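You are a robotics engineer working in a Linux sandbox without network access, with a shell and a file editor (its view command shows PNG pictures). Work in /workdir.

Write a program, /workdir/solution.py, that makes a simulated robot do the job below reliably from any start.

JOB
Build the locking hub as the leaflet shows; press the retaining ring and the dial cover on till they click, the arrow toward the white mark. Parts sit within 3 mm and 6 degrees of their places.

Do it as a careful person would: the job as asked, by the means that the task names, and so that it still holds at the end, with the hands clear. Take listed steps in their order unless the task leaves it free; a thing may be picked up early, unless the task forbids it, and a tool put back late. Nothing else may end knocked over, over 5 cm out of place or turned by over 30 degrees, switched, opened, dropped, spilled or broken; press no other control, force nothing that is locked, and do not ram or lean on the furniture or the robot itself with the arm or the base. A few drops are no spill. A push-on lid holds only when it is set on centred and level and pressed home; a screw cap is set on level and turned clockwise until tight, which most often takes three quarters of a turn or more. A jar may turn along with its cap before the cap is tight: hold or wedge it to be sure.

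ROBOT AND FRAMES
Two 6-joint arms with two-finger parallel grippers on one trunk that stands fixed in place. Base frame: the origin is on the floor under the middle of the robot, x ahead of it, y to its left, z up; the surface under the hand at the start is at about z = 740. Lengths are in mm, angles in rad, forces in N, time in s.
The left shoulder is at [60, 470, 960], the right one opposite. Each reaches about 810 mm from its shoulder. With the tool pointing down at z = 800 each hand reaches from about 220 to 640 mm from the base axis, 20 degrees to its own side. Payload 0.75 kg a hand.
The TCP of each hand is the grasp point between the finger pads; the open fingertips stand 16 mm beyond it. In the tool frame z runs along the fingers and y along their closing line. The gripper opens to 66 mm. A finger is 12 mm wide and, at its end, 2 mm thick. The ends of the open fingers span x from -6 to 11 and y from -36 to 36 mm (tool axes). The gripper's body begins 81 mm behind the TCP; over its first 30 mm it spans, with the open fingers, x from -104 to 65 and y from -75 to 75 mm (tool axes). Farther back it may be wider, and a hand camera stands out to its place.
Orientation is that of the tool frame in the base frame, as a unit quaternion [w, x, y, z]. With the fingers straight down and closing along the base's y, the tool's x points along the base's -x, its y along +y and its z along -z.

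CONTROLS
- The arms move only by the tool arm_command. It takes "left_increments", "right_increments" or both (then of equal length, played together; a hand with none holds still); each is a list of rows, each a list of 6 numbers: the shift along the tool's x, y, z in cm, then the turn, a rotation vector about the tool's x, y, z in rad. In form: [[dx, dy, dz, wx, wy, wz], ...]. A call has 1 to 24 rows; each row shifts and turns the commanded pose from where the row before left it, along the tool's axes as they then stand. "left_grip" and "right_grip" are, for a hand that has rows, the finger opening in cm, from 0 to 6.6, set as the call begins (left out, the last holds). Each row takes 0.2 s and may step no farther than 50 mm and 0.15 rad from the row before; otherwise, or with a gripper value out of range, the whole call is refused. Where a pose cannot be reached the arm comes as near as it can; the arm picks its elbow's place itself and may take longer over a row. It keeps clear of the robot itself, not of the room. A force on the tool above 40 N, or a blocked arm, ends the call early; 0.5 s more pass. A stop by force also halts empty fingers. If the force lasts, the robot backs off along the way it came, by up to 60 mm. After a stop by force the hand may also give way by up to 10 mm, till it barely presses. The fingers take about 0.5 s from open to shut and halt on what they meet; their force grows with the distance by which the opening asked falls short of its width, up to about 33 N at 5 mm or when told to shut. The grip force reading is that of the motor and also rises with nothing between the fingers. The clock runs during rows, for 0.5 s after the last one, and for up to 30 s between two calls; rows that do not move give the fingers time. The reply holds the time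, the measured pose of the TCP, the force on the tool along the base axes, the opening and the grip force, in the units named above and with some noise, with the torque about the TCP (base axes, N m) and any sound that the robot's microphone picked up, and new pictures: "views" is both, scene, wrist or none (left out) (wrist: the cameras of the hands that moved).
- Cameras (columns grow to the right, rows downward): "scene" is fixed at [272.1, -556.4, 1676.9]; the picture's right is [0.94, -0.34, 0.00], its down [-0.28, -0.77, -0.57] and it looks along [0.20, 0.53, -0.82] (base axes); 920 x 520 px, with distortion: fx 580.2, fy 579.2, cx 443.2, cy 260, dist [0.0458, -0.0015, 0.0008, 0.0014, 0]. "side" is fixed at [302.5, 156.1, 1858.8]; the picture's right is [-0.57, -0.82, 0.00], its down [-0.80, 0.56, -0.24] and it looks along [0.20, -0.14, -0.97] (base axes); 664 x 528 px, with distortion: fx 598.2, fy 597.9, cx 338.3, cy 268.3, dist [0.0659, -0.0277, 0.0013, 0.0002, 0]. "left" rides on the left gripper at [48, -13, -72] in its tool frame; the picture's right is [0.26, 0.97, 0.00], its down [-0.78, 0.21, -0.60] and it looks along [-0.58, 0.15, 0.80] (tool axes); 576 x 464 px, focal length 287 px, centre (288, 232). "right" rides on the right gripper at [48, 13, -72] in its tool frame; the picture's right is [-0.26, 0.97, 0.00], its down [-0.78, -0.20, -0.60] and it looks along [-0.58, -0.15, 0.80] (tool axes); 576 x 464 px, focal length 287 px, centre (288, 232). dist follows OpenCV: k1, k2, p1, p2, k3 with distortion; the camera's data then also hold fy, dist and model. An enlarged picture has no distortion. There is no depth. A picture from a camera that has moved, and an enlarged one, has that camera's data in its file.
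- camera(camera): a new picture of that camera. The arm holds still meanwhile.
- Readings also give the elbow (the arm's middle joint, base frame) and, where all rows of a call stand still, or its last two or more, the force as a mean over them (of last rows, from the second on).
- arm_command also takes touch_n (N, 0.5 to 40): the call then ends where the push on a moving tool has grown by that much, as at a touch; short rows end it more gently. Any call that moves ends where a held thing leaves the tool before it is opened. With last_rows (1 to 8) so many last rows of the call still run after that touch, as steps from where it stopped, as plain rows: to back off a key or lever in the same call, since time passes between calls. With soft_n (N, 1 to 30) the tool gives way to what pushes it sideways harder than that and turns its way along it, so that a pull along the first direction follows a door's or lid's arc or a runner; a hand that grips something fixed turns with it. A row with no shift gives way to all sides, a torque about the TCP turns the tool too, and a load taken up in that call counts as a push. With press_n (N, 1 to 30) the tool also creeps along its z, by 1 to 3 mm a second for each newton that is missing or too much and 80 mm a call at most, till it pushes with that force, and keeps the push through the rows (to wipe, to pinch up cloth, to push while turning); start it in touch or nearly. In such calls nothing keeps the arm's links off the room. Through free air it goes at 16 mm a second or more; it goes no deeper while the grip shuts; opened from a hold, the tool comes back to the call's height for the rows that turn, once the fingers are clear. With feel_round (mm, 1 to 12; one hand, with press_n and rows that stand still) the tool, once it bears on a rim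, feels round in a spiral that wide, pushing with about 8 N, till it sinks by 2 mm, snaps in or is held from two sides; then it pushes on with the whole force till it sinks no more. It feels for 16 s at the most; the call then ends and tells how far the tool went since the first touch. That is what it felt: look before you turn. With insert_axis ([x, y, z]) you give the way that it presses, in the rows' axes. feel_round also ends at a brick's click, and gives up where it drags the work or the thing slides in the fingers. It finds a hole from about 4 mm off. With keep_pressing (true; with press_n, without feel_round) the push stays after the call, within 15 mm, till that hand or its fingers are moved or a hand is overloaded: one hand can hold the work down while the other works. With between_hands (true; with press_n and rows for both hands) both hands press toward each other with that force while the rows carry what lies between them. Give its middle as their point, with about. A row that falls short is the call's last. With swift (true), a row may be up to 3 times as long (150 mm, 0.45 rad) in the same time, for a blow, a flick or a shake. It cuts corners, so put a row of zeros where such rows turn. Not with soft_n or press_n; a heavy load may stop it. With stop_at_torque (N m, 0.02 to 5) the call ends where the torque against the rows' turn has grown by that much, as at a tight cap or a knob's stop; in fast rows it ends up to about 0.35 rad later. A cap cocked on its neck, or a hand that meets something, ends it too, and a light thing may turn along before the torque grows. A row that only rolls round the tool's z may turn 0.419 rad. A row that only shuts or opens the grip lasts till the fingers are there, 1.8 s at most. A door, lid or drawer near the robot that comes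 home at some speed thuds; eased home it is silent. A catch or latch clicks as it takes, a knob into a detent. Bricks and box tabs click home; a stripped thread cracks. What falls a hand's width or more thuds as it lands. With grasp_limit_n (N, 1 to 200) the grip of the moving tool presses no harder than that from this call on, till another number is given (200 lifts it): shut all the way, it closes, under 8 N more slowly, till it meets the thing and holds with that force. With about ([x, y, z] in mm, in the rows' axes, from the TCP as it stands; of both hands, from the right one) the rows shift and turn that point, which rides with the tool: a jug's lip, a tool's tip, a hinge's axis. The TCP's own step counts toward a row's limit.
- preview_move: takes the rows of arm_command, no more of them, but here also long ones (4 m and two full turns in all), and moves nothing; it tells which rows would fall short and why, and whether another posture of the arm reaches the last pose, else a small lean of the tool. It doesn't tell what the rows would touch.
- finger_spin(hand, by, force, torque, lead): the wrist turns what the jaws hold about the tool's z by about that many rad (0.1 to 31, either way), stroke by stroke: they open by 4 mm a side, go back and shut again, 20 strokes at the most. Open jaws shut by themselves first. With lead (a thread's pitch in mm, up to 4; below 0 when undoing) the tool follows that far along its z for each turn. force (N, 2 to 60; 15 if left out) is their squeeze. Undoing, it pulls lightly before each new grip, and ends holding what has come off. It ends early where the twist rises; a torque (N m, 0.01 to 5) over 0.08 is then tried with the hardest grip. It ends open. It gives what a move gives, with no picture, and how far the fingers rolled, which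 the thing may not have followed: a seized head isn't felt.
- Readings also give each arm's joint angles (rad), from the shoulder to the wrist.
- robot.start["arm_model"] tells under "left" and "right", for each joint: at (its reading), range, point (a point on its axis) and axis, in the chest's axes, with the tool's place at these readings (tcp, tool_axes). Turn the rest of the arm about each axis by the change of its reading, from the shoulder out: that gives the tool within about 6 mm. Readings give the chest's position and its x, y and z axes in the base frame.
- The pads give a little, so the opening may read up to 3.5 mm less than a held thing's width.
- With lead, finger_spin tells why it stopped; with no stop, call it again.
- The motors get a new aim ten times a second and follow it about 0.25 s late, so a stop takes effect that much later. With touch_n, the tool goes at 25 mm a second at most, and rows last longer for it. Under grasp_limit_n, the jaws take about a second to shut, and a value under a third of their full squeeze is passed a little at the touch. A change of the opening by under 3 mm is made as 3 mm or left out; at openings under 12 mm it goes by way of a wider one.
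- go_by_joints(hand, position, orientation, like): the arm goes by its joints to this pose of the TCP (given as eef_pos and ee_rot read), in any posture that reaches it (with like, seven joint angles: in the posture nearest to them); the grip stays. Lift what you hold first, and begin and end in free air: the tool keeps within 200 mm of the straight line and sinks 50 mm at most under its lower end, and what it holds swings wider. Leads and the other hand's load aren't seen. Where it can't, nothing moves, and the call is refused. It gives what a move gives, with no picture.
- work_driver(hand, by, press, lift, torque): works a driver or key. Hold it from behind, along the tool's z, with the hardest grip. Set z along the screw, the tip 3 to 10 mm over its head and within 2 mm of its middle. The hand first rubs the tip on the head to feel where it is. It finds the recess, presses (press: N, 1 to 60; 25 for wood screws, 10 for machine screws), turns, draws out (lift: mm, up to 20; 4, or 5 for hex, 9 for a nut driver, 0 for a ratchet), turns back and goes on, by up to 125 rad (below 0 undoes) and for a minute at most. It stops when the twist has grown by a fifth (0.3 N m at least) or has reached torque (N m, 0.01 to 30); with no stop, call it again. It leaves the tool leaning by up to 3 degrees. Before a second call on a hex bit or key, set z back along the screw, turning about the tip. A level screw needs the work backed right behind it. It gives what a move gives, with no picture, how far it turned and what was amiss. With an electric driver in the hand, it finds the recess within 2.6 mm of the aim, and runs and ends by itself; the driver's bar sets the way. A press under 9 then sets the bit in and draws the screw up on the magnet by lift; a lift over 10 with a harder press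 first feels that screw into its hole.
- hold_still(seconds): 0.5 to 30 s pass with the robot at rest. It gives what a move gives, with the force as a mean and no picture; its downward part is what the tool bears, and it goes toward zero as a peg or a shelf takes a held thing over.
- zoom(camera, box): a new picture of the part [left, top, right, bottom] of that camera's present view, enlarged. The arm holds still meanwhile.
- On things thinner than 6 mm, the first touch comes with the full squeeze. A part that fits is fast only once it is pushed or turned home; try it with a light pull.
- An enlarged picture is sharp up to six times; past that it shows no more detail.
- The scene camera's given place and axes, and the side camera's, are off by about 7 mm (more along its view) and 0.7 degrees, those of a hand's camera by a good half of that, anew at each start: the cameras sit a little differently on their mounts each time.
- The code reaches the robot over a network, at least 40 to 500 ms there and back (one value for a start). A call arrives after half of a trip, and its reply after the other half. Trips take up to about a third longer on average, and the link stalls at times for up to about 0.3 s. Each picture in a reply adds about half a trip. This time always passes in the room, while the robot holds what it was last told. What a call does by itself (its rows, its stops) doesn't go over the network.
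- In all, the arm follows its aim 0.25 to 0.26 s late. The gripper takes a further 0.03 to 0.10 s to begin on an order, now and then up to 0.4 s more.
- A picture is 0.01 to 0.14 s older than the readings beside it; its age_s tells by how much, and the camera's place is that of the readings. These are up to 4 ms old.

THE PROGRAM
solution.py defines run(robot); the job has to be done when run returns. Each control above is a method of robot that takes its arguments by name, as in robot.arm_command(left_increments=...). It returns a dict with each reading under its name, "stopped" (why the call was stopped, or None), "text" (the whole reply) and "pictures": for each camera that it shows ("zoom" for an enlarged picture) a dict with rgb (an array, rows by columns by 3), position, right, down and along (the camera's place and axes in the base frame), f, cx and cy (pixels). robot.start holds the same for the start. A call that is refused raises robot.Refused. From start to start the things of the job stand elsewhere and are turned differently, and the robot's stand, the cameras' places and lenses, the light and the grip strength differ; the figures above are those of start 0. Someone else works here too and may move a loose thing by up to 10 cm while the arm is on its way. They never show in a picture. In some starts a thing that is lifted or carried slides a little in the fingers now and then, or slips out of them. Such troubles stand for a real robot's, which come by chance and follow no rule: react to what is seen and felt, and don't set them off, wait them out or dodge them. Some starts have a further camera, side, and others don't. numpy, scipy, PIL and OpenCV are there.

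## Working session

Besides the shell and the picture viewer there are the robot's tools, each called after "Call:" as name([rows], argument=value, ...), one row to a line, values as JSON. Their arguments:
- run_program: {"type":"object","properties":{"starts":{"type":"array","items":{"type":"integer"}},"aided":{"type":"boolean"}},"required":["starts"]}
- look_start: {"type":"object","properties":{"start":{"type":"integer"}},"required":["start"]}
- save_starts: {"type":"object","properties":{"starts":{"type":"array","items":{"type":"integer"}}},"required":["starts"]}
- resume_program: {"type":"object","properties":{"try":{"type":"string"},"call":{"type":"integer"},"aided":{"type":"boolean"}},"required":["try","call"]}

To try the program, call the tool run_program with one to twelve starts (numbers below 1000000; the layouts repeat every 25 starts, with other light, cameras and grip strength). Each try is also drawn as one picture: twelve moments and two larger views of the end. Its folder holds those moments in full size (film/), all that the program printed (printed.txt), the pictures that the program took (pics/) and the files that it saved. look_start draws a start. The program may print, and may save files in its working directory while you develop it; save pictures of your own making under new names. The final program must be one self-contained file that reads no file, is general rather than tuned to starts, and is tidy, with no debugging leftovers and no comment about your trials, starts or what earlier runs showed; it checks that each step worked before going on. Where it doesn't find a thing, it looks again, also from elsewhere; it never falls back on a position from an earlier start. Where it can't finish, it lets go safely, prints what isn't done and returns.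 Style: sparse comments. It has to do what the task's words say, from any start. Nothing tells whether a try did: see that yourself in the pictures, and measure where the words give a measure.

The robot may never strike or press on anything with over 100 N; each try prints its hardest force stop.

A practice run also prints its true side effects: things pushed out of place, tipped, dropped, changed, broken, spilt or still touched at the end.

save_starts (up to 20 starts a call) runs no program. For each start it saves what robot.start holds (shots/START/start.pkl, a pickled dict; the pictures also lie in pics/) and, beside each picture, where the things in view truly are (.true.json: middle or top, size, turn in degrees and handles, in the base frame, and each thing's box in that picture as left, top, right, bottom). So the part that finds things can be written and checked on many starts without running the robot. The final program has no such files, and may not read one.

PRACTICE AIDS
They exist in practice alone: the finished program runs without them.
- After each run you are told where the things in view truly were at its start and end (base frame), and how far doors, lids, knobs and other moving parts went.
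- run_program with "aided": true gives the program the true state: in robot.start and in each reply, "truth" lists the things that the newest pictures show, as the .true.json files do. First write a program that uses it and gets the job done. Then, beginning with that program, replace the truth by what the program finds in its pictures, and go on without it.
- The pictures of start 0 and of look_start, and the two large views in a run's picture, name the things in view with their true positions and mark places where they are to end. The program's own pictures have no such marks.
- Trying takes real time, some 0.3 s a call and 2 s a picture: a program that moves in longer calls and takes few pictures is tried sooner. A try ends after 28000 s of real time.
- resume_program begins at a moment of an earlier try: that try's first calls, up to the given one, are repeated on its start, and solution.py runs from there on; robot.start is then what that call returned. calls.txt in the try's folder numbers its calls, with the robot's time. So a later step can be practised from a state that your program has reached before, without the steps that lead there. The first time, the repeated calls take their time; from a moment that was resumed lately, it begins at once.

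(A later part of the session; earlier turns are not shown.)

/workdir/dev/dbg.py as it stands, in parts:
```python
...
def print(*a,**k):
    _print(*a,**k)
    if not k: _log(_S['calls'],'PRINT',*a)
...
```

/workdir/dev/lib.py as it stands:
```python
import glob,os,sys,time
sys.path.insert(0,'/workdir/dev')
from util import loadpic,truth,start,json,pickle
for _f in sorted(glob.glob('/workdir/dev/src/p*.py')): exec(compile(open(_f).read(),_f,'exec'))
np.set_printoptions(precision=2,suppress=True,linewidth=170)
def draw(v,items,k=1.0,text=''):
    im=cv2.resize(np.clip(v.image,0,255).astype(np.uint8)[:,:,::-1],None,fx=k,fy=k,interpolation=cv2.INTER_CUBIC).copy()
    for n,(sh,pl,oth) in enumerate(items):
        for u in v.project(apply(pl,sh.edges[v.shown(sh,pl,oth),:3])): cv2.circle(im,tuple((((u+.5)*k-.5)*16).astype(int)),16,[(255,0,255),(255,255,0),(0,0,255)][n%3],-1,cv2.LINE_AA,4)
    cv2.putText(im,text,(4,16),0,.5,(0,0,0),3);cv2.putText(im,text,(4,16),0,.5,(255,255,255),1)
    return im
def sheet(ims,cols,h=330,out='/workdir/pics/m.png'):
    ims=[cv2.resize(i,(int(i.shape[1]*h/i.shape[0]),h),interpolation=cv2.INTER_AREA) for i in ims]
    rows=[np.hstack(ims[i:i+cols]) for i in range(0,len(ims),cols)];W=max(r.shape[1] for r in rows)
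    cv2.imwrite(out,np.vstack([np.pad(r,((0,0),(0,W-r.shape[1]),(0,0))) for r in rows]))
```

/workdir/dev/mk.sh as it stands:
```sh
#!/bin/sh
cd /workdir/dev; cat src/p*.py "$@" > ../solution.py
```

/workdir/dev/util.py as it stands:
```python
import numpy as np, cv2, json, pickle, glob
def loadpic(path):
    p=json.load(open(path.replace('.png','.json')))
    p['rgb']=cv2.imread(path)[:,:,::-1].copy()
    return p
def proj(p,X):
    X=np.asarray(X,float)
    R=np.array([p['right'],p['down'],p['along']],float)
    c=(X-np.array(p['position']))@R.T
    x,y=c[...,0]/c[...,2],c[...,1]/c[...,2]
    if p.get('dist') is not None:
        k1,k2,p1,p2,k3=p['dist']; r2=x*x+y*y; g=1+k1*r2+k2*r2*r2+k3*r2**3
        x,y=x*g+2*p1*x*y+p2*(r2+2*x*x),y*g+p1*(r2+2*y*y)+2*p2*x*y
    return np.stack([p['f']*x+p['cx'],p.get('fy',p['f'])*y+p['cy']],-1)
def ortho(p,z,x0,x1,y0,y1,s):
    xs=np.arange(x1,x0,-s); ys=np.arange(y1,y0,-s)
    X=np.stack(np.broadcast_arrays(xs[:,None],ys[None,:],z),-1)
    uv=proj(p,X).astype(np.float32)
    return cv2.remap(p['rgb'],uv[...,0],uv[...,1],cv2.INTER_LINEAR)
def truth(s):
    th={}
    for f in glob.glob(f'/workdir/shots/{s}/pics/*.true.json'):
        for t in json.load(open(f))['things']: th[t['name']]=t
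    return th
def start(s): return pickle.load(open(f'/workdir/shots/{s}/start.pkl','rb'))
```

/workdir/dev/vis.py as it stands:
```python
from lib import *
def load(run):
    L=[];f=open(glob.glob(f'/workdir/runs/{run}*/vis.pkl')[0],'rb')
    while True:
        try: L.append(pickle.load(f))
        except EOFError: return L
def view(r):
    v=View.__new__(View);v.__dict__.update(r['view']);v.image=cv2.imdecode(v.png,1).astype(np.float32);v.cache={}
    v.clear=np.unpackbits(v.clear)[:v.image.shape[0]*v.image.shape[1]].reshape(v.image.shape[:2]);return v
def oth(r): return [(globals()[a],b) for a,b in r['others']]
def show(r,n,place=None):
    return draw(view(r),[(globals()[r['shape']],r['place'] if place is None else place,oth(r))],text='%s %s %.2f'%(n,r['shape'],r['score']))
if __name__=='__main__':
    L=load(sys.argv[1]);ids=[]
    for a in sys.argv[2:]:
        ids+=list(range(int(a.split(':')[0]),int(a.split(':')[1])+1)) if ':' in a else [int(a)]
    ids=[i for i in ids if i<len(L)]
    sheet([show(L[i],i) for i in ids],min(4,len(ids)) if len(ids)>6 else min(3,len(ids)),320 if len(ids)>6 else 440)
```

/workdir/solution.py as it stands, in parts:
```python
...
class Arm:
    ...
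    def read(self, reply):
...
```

```bash
cd /workdir/dev; cat > t28.py <<'E'
from lib import *
import vis
ims=[]
for run,sh in (('054_start202','GEAR'),('056_start300','CLUTCH')):
    L=vis.load(run);ids=[i for i,r in enumerate(L) if r['shape']==sh and r['reach']==7];print(ids,[round(L[i]['score'],2) for i in ids],[L[i]['call'] for i in ids])
    for i in (ids[0],ids[-1]):
        v=vis.view(L[i]);v.image=255*(v.image/255)**0.7;ims.append(draw(v,[],text='%s %d'%(run,i)))
L=vis.load('056_start301');i=[i for i,r in enumerate(L) if r['shape']=='GEAR' and r['reach']==7][0];v=vis.view(L[i]);v.image=255*(v.image/255)**0.7;ims[0]=draw(v,[],text='301 upright')
sheet(ims,2,464)
E
python3 t28.py; awk '/^313 insert/,/^3[0-9][0-9] pick/' /workdir/runs/056_start300/log.txt | cut -c1-160 | head -8; awk '/^146 put/,/^1[0-9][0-9] pick/' /workdir/runs/054_start202/log.txt | grep " T \|!!" | cut -c1-160
```

```text
[55, 60] [np.float32(0.66), np.float32(0.88)] [137, 168]
[95, 120] [np.float32(0.9), np.float32(0.88)] [302, 340]
313 insert clutch ring
  314 !! stopped in row 24 (right hand): the held thing left the tool; the commanded pose is now the measured one
      T clutch ring [476.0, -262.0, 746.0] -155.0 180
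  315 grip (1) 20 -> 20.0
315 PRINT Trying again: the clutch ring is not in the fingers.
315 recover
  318 grip (1) 66 -> 66.1
   v98 STUDDED_HUB r12 0.81 [559.1 -47.2 827.7] d [ 0.1 -0.3 -0.4] tilt [ 0. -0.] yaw -179.8 0.3s
  147 !! stopped in row 24 (left hand): the held thing left the tool; the commanded pose is now the measured one
```

View /workdir/pics/m.png

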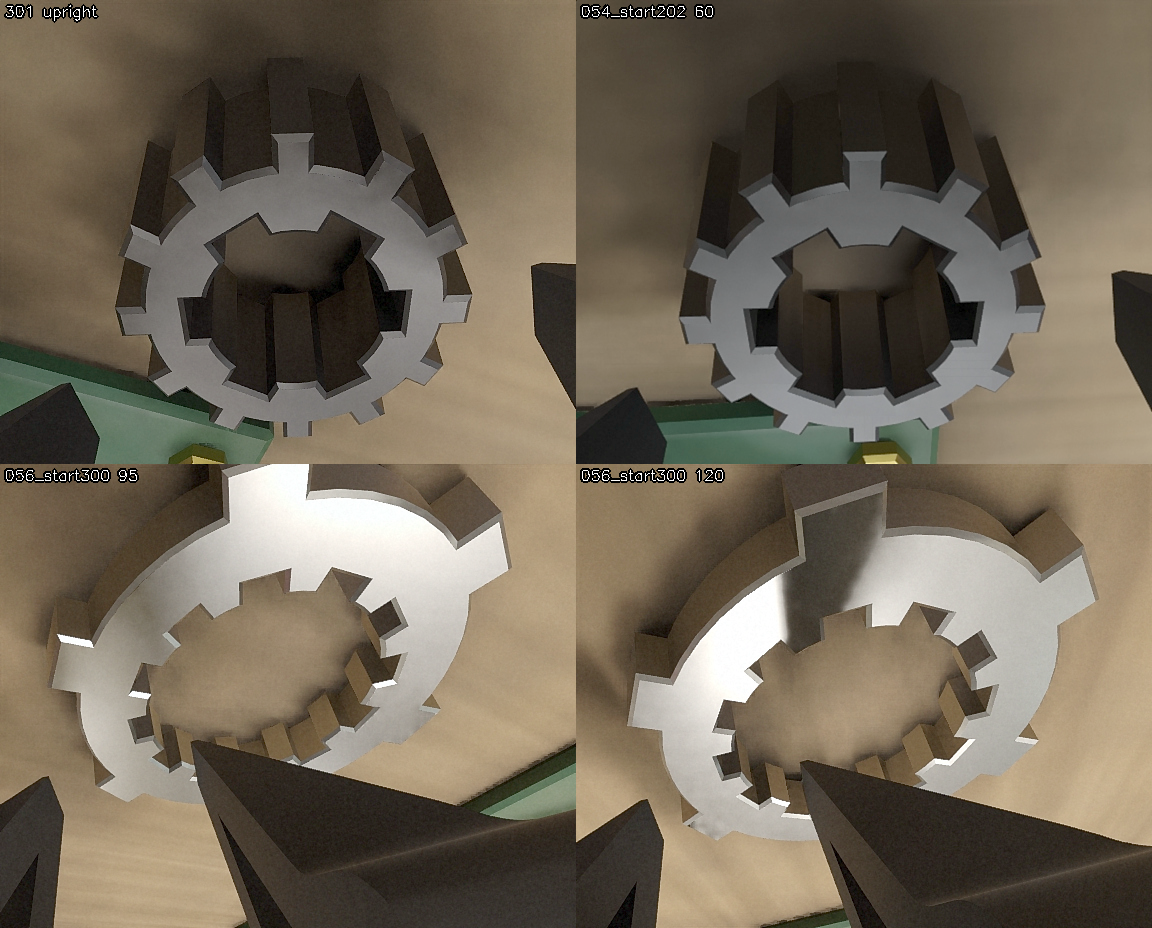

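```bash
cd /workdir/dev; cp -r src src_bak_c; ./mk.sh; cd ..; python3 -c "import ast;ast.parse(open('solution.py').read());print('ok')"; wc -l solution.py; grep -nE "open\(|truth|pickle|json|_log|/workdir" solution.py; grep -n "#" solution.py; python3 - <<'E'
L=open('/workdir/solution.py').read().split('\n')
for i,l in enumerate(L):
    if l.startswith(('def ','class ','@')) and not L[i-1].startswith('@') and not (L[i-1]=='' and L[i-2]=='' and L[i-3]!=''): print('spacing',i+1,l)
    if i>2 and l and not l[0].isspace() and L[i-1]=='' and L[i-2].startswith(' '): print('one blank',i+1,l[:50])
E
```

```text
ok
1390 solution.py
123:            longest = 48 if aim[4] > 0.5 else 12  # with a straight wrist, speed reads as force
227:# Colours beside that of the table: log(red / green) and log(blue / green), and how much these vary.
710:        # A grasp is centred or straddles the wall; the clutch ring is too wide for the first kind.
1166:                # The cover will hide the hub, so that is measured first in the same posture.
```

Call:
run_program(starts=[1010,1011,1012,1013,1014,1015,1016,1017,1018,1019,1020,1021])

```text
start 1010: the program ran to its end; ended at 673 s after 518 calls; force stops 0; side effects: none; picture: runs/060_start1010/film.png
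truly, at the start (base frame, mm): thrust washer middle [445.0, 140.0, 762.0], turned -97.0 degrees; drive gear middle [689.0, 128.0, 753.0], turned -64.0 degrees; return spring middle [389.0, -208.0, 747.0], turned 129.0 degrees; dial spring middle [496.0, -294.0, 746.0], turned 77.0 degrees; clutch ring middle [563.0, -380.0, 746.0], turned 17.0 degrees; cam cup middle [342.0, -462.0, 753.0], turned -87.0 degrees; retaining ring middle [434.0, 50.0, 762.0], turned -97.0 degrees; dial cover middle [712.0, -480.0, 766.0], turned -80.0 degrees; parts board middle [494.0, 88.0, 750.0], turned -97.0 degrees
truly, at the end (base frame, mm): thrust washer middle [560.0, -150.0, 797.0], turned 136.0 degrees; drive gear middle [560.0, -150.0, 812.0], turned -90.0 degrees; return spring middle [559.0, -151.0, 802.0], turned 117.0 degrees; dial spring middle [561.0, -149.0, 843.0], turned 65.0 degrees; clutch ring middle [560.0, -150.0, 815.0], turned 29.0 degrees; cam cup middle [561.0, -149.0, 834.0], turned -114.0 degrees; retaining ring middle [560.0, -150.0, 828.0], turned -123.0 degrees; dial cover middle [560.0, -150.0, 848.0], turned -90.0 degrees
Trying again: the thrust washer is not where it was.
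Trying again: the thrust washer is not in the fingers.

start 1011: the program ran to its end; ended at 707 s after 504 calls; force stops 0; side effects: none; picture: runs/060_start1011/film.png
truly, at the start (base frame, mm): thrust washer middle [485.0, 182.0, 762.0], turned -93.0 degrees; drive gear middle [341.0, -167.0, 753.0], turned -140.0 degrees; return spring middle [522.0, -12.0, 747.0], turned 73.0 degrees; dial spring middle [710.0, -209.0, 746.0], turned -123.0 degrees; clutch ring middle [490.0, -327.0, 746.0], turned 78.0 degrees; cam cup middle [533.0, -430.0, 753.0], turned -82.0 degrees; retaining ring middle [480.0, 92.0, 762.0], turned -93.0 degrees; dial cover middle [680.0, -347.0, 766.0], turned 169.0 degrees; parts board middle [538.0, 134.0, 750.0], turned -93.0 degrees
truly, at the end (base frame, mm): thrust washer middle [561.0, -150.0, 797.0], turned -164.0 degrees; drive gear middle [560.0, -150.0, 812.0], turned -150.0 degrees; return spring middle [561.0, -150.0, 802.0], turned 57.0 degrees; dial spring middle [559.0, -150.0, 843.0], turned -138.0 degrees; clutch ring middle [560.0, -150.0, 815.0], turned 90.0 degrees; cam cup middle [559.0, -149.0, 834.0], turned -52.0 degrees; retaining ring middle [560.0, -150.0, 828.0], turned -137.0 degrees; dial cover middle [560.0, -150.0, 848.0], turned -89.0 degrees
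Trying again: the drive gear is not in the fingers.
Trying again: the retaining ring is not in the fingers.

start 1012: the program ran to its end; ended at 578 s after 481 calls; force stops 0; side effects: none; picture: runs/060_start1012/film.png
truly, at the start (base frame, mm): thrust washer middle [539.0, 210.0, 762.0], turned -107.0 degrees; drive gear middle [647.0, 106.0, 763.0], turned 57.0 degrees; return spring middle [432.0, 93.0, 752.0], turned 73.0 degrees; dial spring middle [420.0, -531.0, 746.0], turned 83.0 degrees; clutch ring middle [347.0, -291.0, 746.0], turned 97.0 degrees; cam cup middle [362.0, -409.0, 753.0], turned 45.0 degrees; retaining ring middle [512.0, 124.0, 762.0], turned -107.0 degrees; dial cover middle [546.0, -400.0, 766.0], turned -42.0 degrees; parts board middle [578.0, 150.0, 750.0], turned -107.0 degrees
truly, at the end (base frame, mm): thrust washer middle [560.0, -150.0, 797.0], turned -148.0 degrees; drive gear middle [560.0, -150.0, 812.0], turned -30.0 degrees; return spring middle [559.0, -150.0, 802.0], turned 41.0 degrees; dial spring middle [559.0, -150.0, 843.0], turned 127.0 degrees; clutch ring middle [560.0, -150.0, 815.0], turned 30.0 degrees; cam cup middle [560.0, -149.0, 834.0], turned 104.0 degrees; retaining ring middle [560.0, -150.0, 828.0], turned -135.0 degrees; dial cover middle [560.0, -150.0, 848.0], turned -90.0 degrees
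Trying again: the drive gear is not where it was.

start 1013: the program ran to its end; ended at 466 s after 397 calls; force stops 0; side effects: none; picture: runs/060_start1013/film.png
truly, at the start (base frame, mm): thrust washer middle [533.0, 43.0, 762.0], turned -99.0 degrees; drive gear middle [399.0, 10.0, 753.0], turned 6.0 degrees; return spring middle [315.0, -147.0, 747.0], turned -91.0 degrees; dial spring middle [702.0, -571.0, 746.0], turned -141.0 degrees; clutch ring middle [375.0, -268.0, 746.0], turned -154.0 degrees; cam cup middle [617.0, -419.0, 753.0], turned 93.0 degrees; retaining ring middle [519.0, -46.0, 762.0], turned -99.0 degrees; dial cover middle [451.0, -512.0, 766.0], turned 45.0 degrees; parts board middle [580.0, -10.0, 750.0], turned -99.0 degrees
truly, at the end (base frame, mm): thrust washer middle [561.0, -250.0, 797.0], turned -165.0 degrees; drive gear middle [560.0, -250.0, 812.0], turned -29.0 degrees; return spring middle [561.0, -250.0, 802.0], turned -125.0 degrees; dial spring middle [561.0, -251.0, 843.0], turned -98.0 degrees; clutch ring middle [560.0, -250.0, 815.0], turned -150.0 degrees; cam cup middle [560.0, -250.0, 834.0], turned 123.0 degrees; retaining ring middle [560.0, -250.0, 828.0], turned -117.0 degrees; dial cover middle [560.0, -250.0, 848.0], turned -91.0 degrees

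start 1014: the program ran to its end; ended at 160 s after 103 calls; force stops 0; side effects: none; picture: runs/060_start1014/film.png
truly, at the start (base frame, mm): thrust washer middle [445.0, 179.0, 762.0], turned -92.0 degrees; drive gear middle [680.0, -102.0, 758.0], turned 169.0 degrees; return spring middle [536.0, 187.0, 757.0], turned 99.0 degrees; dial spring middle [688.0, -288.0, 746.0], turned -147.0 degrees; clutch ring middle [512.0, -378.0, 746.0], turned 142.0 degrees; cam cup middle [255.0, -245.0, 753.0], turned -22.0 degrees; retaining ring middle [441.0, 89.0, 762.0], turned -92.0 degrees; dial cover middle [698.0, -522.0, 766.0], turned 170.0 degrees; parts board middle [498.0, 132.0, 750.0], turned -92.0 degrees
truly, at the end (base frame, mm): thrust washer middle [560.0, -149.0, 797.0], turned -167.0 degrees; drive gear middle [680.0, -102.0, 758.0], turned 169.0 degrees; return spring middle [536.0, 187.0, 757.0], turned 99.0 degrees; dial spring middle [688.0, -288.0, 746.0], turned -147.0 degrees; clutch ring middle [512.0, -378.0, 746.0], turned 142.0 degrees; cam cup middle [255.0, -245.0, 753.0], turned -22.0 degrees; retaining ring middle [441.0, 89.0, 762.0], turned -92.0 degrees; dial cover middle [698.0, -522.0, 766.0], turned 170.0 degrees; parts board middle [498.0, 132.0, 750.0], turned -92.0 degrees
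Trying again: the thrust washer is not where it was.
Stopped: the drive gear is out of reach. Not fitted: drive gear, retaining ring, return spring, clutch ring, cam cup, dial spring, dial cover

start 1015: the program ran to its end; ended at 635 s after 490 calls; force stops 0; side effects: none; picture: runs/060_start1015/film.png
truly, at the start (base frame, mm): thrust washer middle [553.0, 189.0, 762.0], turned -107.0 degrees; drive gear middle [690.0, 124.0, 763.0], turned -2.0 degrees; return spring middle [377.0, -121.0, 747.0], turned -39.0 degrees; dial spring middle [410.0, 31.0, 746.0], turned 149.0 degrees; clutch ring middle [484.0, -335.0, 746.0], turned -1.0 degrees; cam cup middle [326.0, -347.0, 753.0], turned 46.0 degrees; retaining ring middle [527.0, 103.0, 762.0], turned -107.0 degrees; dial cover middle [678.0, -481.0, 766.0], turned -3.0 degrees
truly, at the end (base frame, mm): thrust washer middle [559.0, -150.0, 797.0], turned -169.0 degrees; drive gear middle [560.0, -150.0, 812.0], turned 30.0 degrees; return spring middle [559.0, -150.0, 802.0], turned -54.0 degrees; dial spring middle [559.0, -150.0, 843.0], turned 119.0 degrees; clutch ring middle [560.0, -150.0, 815.0], turned 30.0 degrees; cam cup middle [560.0, -150.0, 834.0], turned 0.0 degrees; retaining ring middle [560.0, -150.0, 828.0], turned -167.0 degrees; dial cover middle [560.0, -150.0, 848.0], turned -91.0 degrees

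start 1016: the program ran to its end; ended at 708 s after 519 calls; force stops 0; side effects: none; picture: runs/060_start1016/film.png
truly, at the start (base frame, mm): thrust washer middle [482.0, 269.0, 762.0], turned -85.0 degrees; drive gear middle [572.0, 75.0, 757.0], turned -128.0 degrees; return spring middle [675.0, 206.0, 753.0], turned -93.0 degrees; dial spring middle [357.0, -257.0, 746.0], turned -90.0 degrees; clutch ring middle [500.0, -296.0, 746.0], turned -99.0 degrees; cam cup middle [603.0, -258.0, 753.0], turned 148.0 degrees; retaining ring middle [490.0, 179.0, 762.0], turned -85.0 degrees; dial cover middle [640.0, -419.0, 766.0], turned -32.0 degrees; parts board middle [540.0, 229.0, 750.0], turned -85.0 degrees
truly, at the end (base frame, mm): thrust washer middle [560.0, -49.0, 797.0], turned -167.0 degrees; drive gear middle [560.0, -50.0, 812.0], turned -150.0 degrees; return spring middle [560.0, -50.0, 802.0], turned 115.0 degrees; dial spring middle [559.0, -50.0, 843.0], turned 135.0 degrees; clutch ring middle [560.0, -50.0, 815.0], turned -150.0 degrees; cam cup middle [560.0, -50.0, 834.0], turned 164.0 degrees; retaining ring middle [560.0, -50.0, 828.0], turned -150.0 degrees; dial cover middle [560.0, -50.0, 848.0], turned -89.0 degrees; parts board middle [540.0, 229.0, 750.0], turned -85.0 degrees

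start 1017: the program ran to its end; ended at 598 s after 465 calls; force stops 0; side effects: none; picture: runs/060_start1017/film.png
truly, at the start (base frame, mm): thrust washer middle [520.0, 224.0, 762.0], turned -127.0 degrees; drive gear middle [740.0, 210.0, 753.0], turned 14.0 degrees; return spring middle [397.0, -103.0, 747.0], turned 112.0 degrees; dial spring middle [396.0, -391.0, 746.0], turned 40.0 degrees; clutch ring middle [409.0, -287.0, 746.0], turned -37.0 degrees; cam cup middle [328.0, -476.0, 753.0], turned 172.0 degrees; retaining ring middle [466.0, 151.0, 762.0], turned -127.0 degrees; dial cover middle [577.0, -414.0, 766.0], turned 136.0 degrees; parts board middle [537.0, 155.0, 750.0], turned -127.0 degrees
truly, at the end (base frame, mm): thrust washer middle [560.0, -150.0, 797.0], turned -167.0 degrees; drive gear middle [560.0, -150.0, 812.0], turned -90.0 degrees; return spring middle [561.0, -150.0, 802.0], turned 95.0 degrees; dial spring middle [558.0, -150.0, 843.0], turned 83.0 degrees; clutch ring middle [560.0, -150.0, 815.0], turned -30.0 degrees; cam cup middle [559.0, -150.0, 834.0], turned -100.0 degrees; retaining ring middle [560.0, -150.0, 828.0], turned -177.0 degrees; dial cover middle [560.0, -150.0, 848.0], turned -90.0 degrees; parts board middle [537.0, 155.0, 750.0], turned -127.0 degrees

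start 1018: the program ran to its end; ended at 618 s after 475 calls; force stops 0; side effects: none; picture: runs/060_start1018/film.png
truly, at the start (base frame, mm): thrust washer middle [520.0, 216.0, 762.0], turned -94.0 degrees; drive gear middle [609.0, 248.0, 763.0], turned -140.0 degrees; return spring middle [398.0, -8.0, 747.0], turned 6.0 degrees; dial spring middle [687.0, -346.0, 746.0], turned 79.0 degrees; clutch ring middle [495.0, -472.0, 746.0], turned 93.0 degrees; cam cup middle [339.0, -375.0, 753.0], turned 83.0 degrees; retaining ring middle [515.0, 126.0, 762.0], turned -94.0 degrees; dial cover middle [617.0, -433.0, 766.0], turned 0.0 degrees; parts board middle [572.0, 168.0, 750.0], turned -94.0 degrees
truly, at the end (base frame, mm): thrust washer middle [560.0, -99.0, 797.0], turned -163.0 degrees; drive gear middle [560.0, -100.0, 812.0], turned 150.0 degrees; return spring middle [561.0, -99.0, 802.0], turned -7.0 degrees; dial spring middle [559.0, -100.0, 843.0], turned 110.0 degrees; clutch ring middle [560.0, -100.0, 815.0], turned 90.0 degrees; cam cup middle [560.0, -100.0, 834.0], turned 54.0 degrees; retaining ring middle [560.0, -100.0, 828.0], turned -160.0 degrees; dial cover middle [560.0, -100.0, 848.0], turned -91.0 degrees

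start 1019: the program ran to its end; ended at 997 s after 596 calls; force stops 0; side effects: none; picture: runs/060_start1019/film.png
truly, at the start (base frame, mm): thrust washer middle [495.0, 155.0, 762.0], turned -90.0 degrees; drive gear middle [499.0, -36.0, 759.0], turned -56.0 degrees; return spring middle [544.0, 278.0, 747.0], turned -121.0 degrees; dial spring middle [444.0, -310.0, 746.0], turned -170.0 degrees; clutch ring middle [318.0, -332.0, 746.0], turned 160.0 degrees; cam cup middle [565.0, -373.0, 753.0], turned -160.0 degrees; retaining ring middle [495.0, 65.0, 762.0], turned -90.0 degrees; dial cover middle [314.0, -478.0, 766.0], turned 20.0 degrees; parts board middle [550.0, 110.0, 750.0], turned -90.0 degrees
truly, at the end (base frame, mm): thrust washer middle [560.0, -150.0, 797.0], turned -161.0 degrees; drive gear middle [560.0, -150.0, 812.0], turned -90.0 degrees; return spring middle [560.0, -150.0, 802.0], turned 169.0 degrees; dial spring middle [560.0, -150.0, 843.0], turned -165.0 degrees; clutch ring middle [560.0, -150.0, 815.0], turned 90.0 degrees; cam cup middle [559.0, -150.0, 834.0], turned -125.0 degrees; retaining ring middle [560.0, -150.0, 828.0], turned -145.0 degrees; dial cover middle [314.0, -478.0, 766.0], turned 20.0 degrees
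Trying again: the retaining ring is not where it was.
Trying again: the dial cover is not where it was.
Trying again: the dial cover is not where it was.
Trying again: the dial cover is not where it was.
Trying again: the dial cover is not where it was.
Stopped: the dial cover was not found. Not fitted: dial cover

start 1020: the program ran to its end; ended at 877 s after 556 calls; force stops 0; side effects: none; picture: runs/060_start1020/film.png
truly, at the start (base frame, mm): thrust washer middle [464.0, 204.0, 762.0], turned -110.0 degrees; drive gear middle [542.0, 101.0, 763.0], turned 62.0 degrees; return spring middle [456.0, -41.0, 752.0], turned 74.0 degrees; dial spring middle [684.0, -202.0, 746.0], turned -73.0 degrees; clutch ring middle [387.0, -323.0, 746.0], turned -67.0 degrees; cam cup middle [618.0, -324.0, 753.0], turned 147.0 degrees; retaining ring middle [433.0, 119.0, 762.0], turned -110.0 degrees; dial cover middle [723.0, -517.0, 766.0], turned 132.0 degrees; parts board middle [500.0, 142.0, 750.0], turned -110.0 degrees
truly, at the end (base frame, mm): thrust washer middle [560.0, -150.0, 797.0], turned -168.0 degrees; drive gear middle [560.0, -150.0, 812.0], turned 30.0 degrees; return spring middle [560.0, -151.0, 802.0], turned -29.0 degrees; dial spring middle [559.0, -150.0, 843.0], turned 12.0 degrees; clutch ring middle [560.0, -150.0, 815.0], turned -90.0 degrees; cam cup middle [559.0, -150.0, 834.0], turned 160.0 degrees; retaining ring middle [560.0, -150.0, 828.0], turned -168.0 degrees; dial cover middle [560.0, -150.0, 848.0], turned -90.0 degrees; parts board middle [500.0, 143.0, 750.0], turned -110.0 degrees
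Trying again: the drive gear is not in the fingers.
Trying again: the return spring is not in the fingers.
Trying again: the return spring is not in the fingers.

start 1021: the program ran to its end; ended at 597 s after 459 calls; force stops 0; side effects: none; picture: runs/060_start1021/film.png
truly, at the start (base frame, mm): thrust washer middle [524.0, 119.0, 762.0], turned -87.0 degrees; drive gear middle [597.0, 255.0, 753.0], turned -153.0 degrees; return spring middle [289.0, -71.0, 747.0], turned 90.0 degrees; dial spring middle [421.0, 63.0, 746.0], turned -16.0 degrees; clutch ring middle [348.0, -253.0, 746.0], turned -82.0 degrees; cam cup middle [372.0, -360.0, 753.0], turned 6.0 degrees; retaining ring middle [529.0, 29.0, 762.0], turned -87.0 degrees; dial cover middle [706.0, -542.0, 766.0], turned -54.0 degrees; parts board middle [581.0, 77.0, 750.0], turned -87.0 degrees
truly, at the end (base frame, mm): thrust washer middle [560.0, -150.0, 797.0], turned -155.0 degrees; drive gear middle [560.0, -150.0, 812.0], turned 150.0 degrees; return spring middle [560.0, -148.0, 802.0], turned 63.0 degrees; dial spring middle [559.0, -150.0, 843.0], turned -31.0 degrees; clutch ring middle [560.0, -150.0, 815.0], turned -150.0 degrees; cam cup middle [559.0, -151.0, 834.0], turned 65.0 degrees; retaining ring middle [560.0, -150.0, 828.0], turned -135.0 degrees; dial cover middle [560.0, -150.0, 848.0], turned -90.0 degrees
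Trying again: the drive gear is not in the fingers.
```

```bash
cd /workdir/runs/060_start1019; ls pics | grep png | tail -150 | tr '\n' ' ' | cut -c1-2200; echo; awk '/fit dial cover/,/pick/' ../054_start219/log.txt | cut -c1-170
```

```text
264_zoom.png 269_zoom.png 272_zoom.png 277_zoom.png 284_zoom.png 287_zoom.png 299_zoom.png 302_zoom.png 306_zoom.png 315_zoom.png 318_zoom.png 320_zoom.png 323_zoom.png 332_zoom.png 336_zoom.png 338_zoom.png 341_zoom.png 346_zoom.png 353_zoom.png 356_zoom.png 359_zoom.png 367_zoom.png 372_zoom.png 377_zoom.png 380_zoom.png 394_zoom.png 396_zoom.png 399_zoom.png 403_zoom.png 414_zoom.png 417_zoom.png 419_zoom.png 424_zoom.png 431_zoom.png 437_zoom.png 439_zoom.png 442_zoom.png 445_zoom.png 452_zoom.png 455_zoom.png 458_zoom.png 462_zoom.png 471_zoom.png 476_zoom.png 478_zoom.png 482_zoom.png 483_zoom.png 484_zoom.png 485_zoom.png 486_zoom.png 487_zoom.png 488_zoom.png 489_zoom.png 490_zoom.png 491_zoom.png 492_zoom.png 493_zoom.png 495_zoom.png 499_zoom.png 500_zoom.png 501_zoom.png 502_zoom.png 503_zoom.png 504_zoom.png 505_zoom.png 506_zoom.png 507_zoom.png 508_zoom.png 509_zoom.png 510_zoom.png 512_zoom.png 515_zoom.png 516_zoom.png 517_zoom.png 518_zoom.png 519_zoom.png 520_zoom.png 521_zoom.png 522_zoom.png 523_zoom.png 524_zoom.png 525_zoom.png 526_zoom.png 529_zoom.png 532_zoom.png 533_zoom.png 534_zoom.png 535_zoom.png 536_zoom.png 537_zoom.png 538_zoom.png 539_zoom.png 540_zoom.png 541_zoom.png 542_zoom.png 543_zoom.png 547_zoom.png 548_zoom.png 549_zoom.png 550_zoom.png 551_zoom.png 552_zoom.png 553_zoom.png 554_zoom.png 555_zoom.png 556_zoom.png 557_zoom.png 558_zoom.png 561_right.png 563_right.png 565_right.png 567_right.png 569_right.png 571_right.png 573_right.png 575_right.png 578_right.png 580_right.png 582_right.png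 584_right.png 587_left.png 589_left.png 591_left.png 593_left.png 595_left.png 597_left.png 599_left.png 602_left.png 604_left.png 607_right.png 609_right.png 611_right.png 613_right.png 615_right.png 617_right.png 620_right.png 622_right.png 624_right.png 626_right.png 629_right.png 631_right.png 634_left.png 636_left.png 638_left.png 641_left.png 643_left.png 645_left.png 647_left.png 649_left.png 651_left.png 

373 fit dial cover
  373 plan (0) right lean 14 q [-0.11 -1.23  2.23  0.23  0.68 -2.23] spot None
   v148 COVER r50 0.66 [ 315.9 -477.8  771.6] d [ 7.2 -7.4 -3.2] tilt [-0.3 -1.2] yaw -64.5 3.5s
   v149 DIAL r2 0.66 [ 316.  -477.9  771.7] d [ 0.1 -0.   0.1] tilt [-0.3 -1.2] yaw -64.3 0.1s
  375 plan (0) right lean 14 q [-0.15 -1.2   2.19  0.23  0.7  -2.36] spot None
   v150 STUDDED_HUB r12 0.80 [ 560.  -145.1  827. ] d [ 1.1 -2.2  0.9] tilt [-0.3  1.1] yaw -176.5 0.3s
  382 grip (1) 31 -> 30.9
   v151 COVER r45 0.76 [ 312.1 -480.   770. ] d [-3.3  0.  -1.9] tilt [-0.8 -0.6] yaw -64.3 0.3s
383 pick right dial cover 
```

```bash
cd /workdir/dev; python3 - <<'E'
from lib import *
d='/workdir/runs/060_start1019/pics/'
ims=[]
for n in ('478_zoom','482_zoom','488_zoom','495_zoom','529_zoom','561_right'):
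    im=cv2.imread(d+n+'.png');cv2.putText(im,n,(4,16),0,.6,(0,255,255),2);ims.append(im)
sheet(ims,3,400)
E
```

```text
(no output)
```

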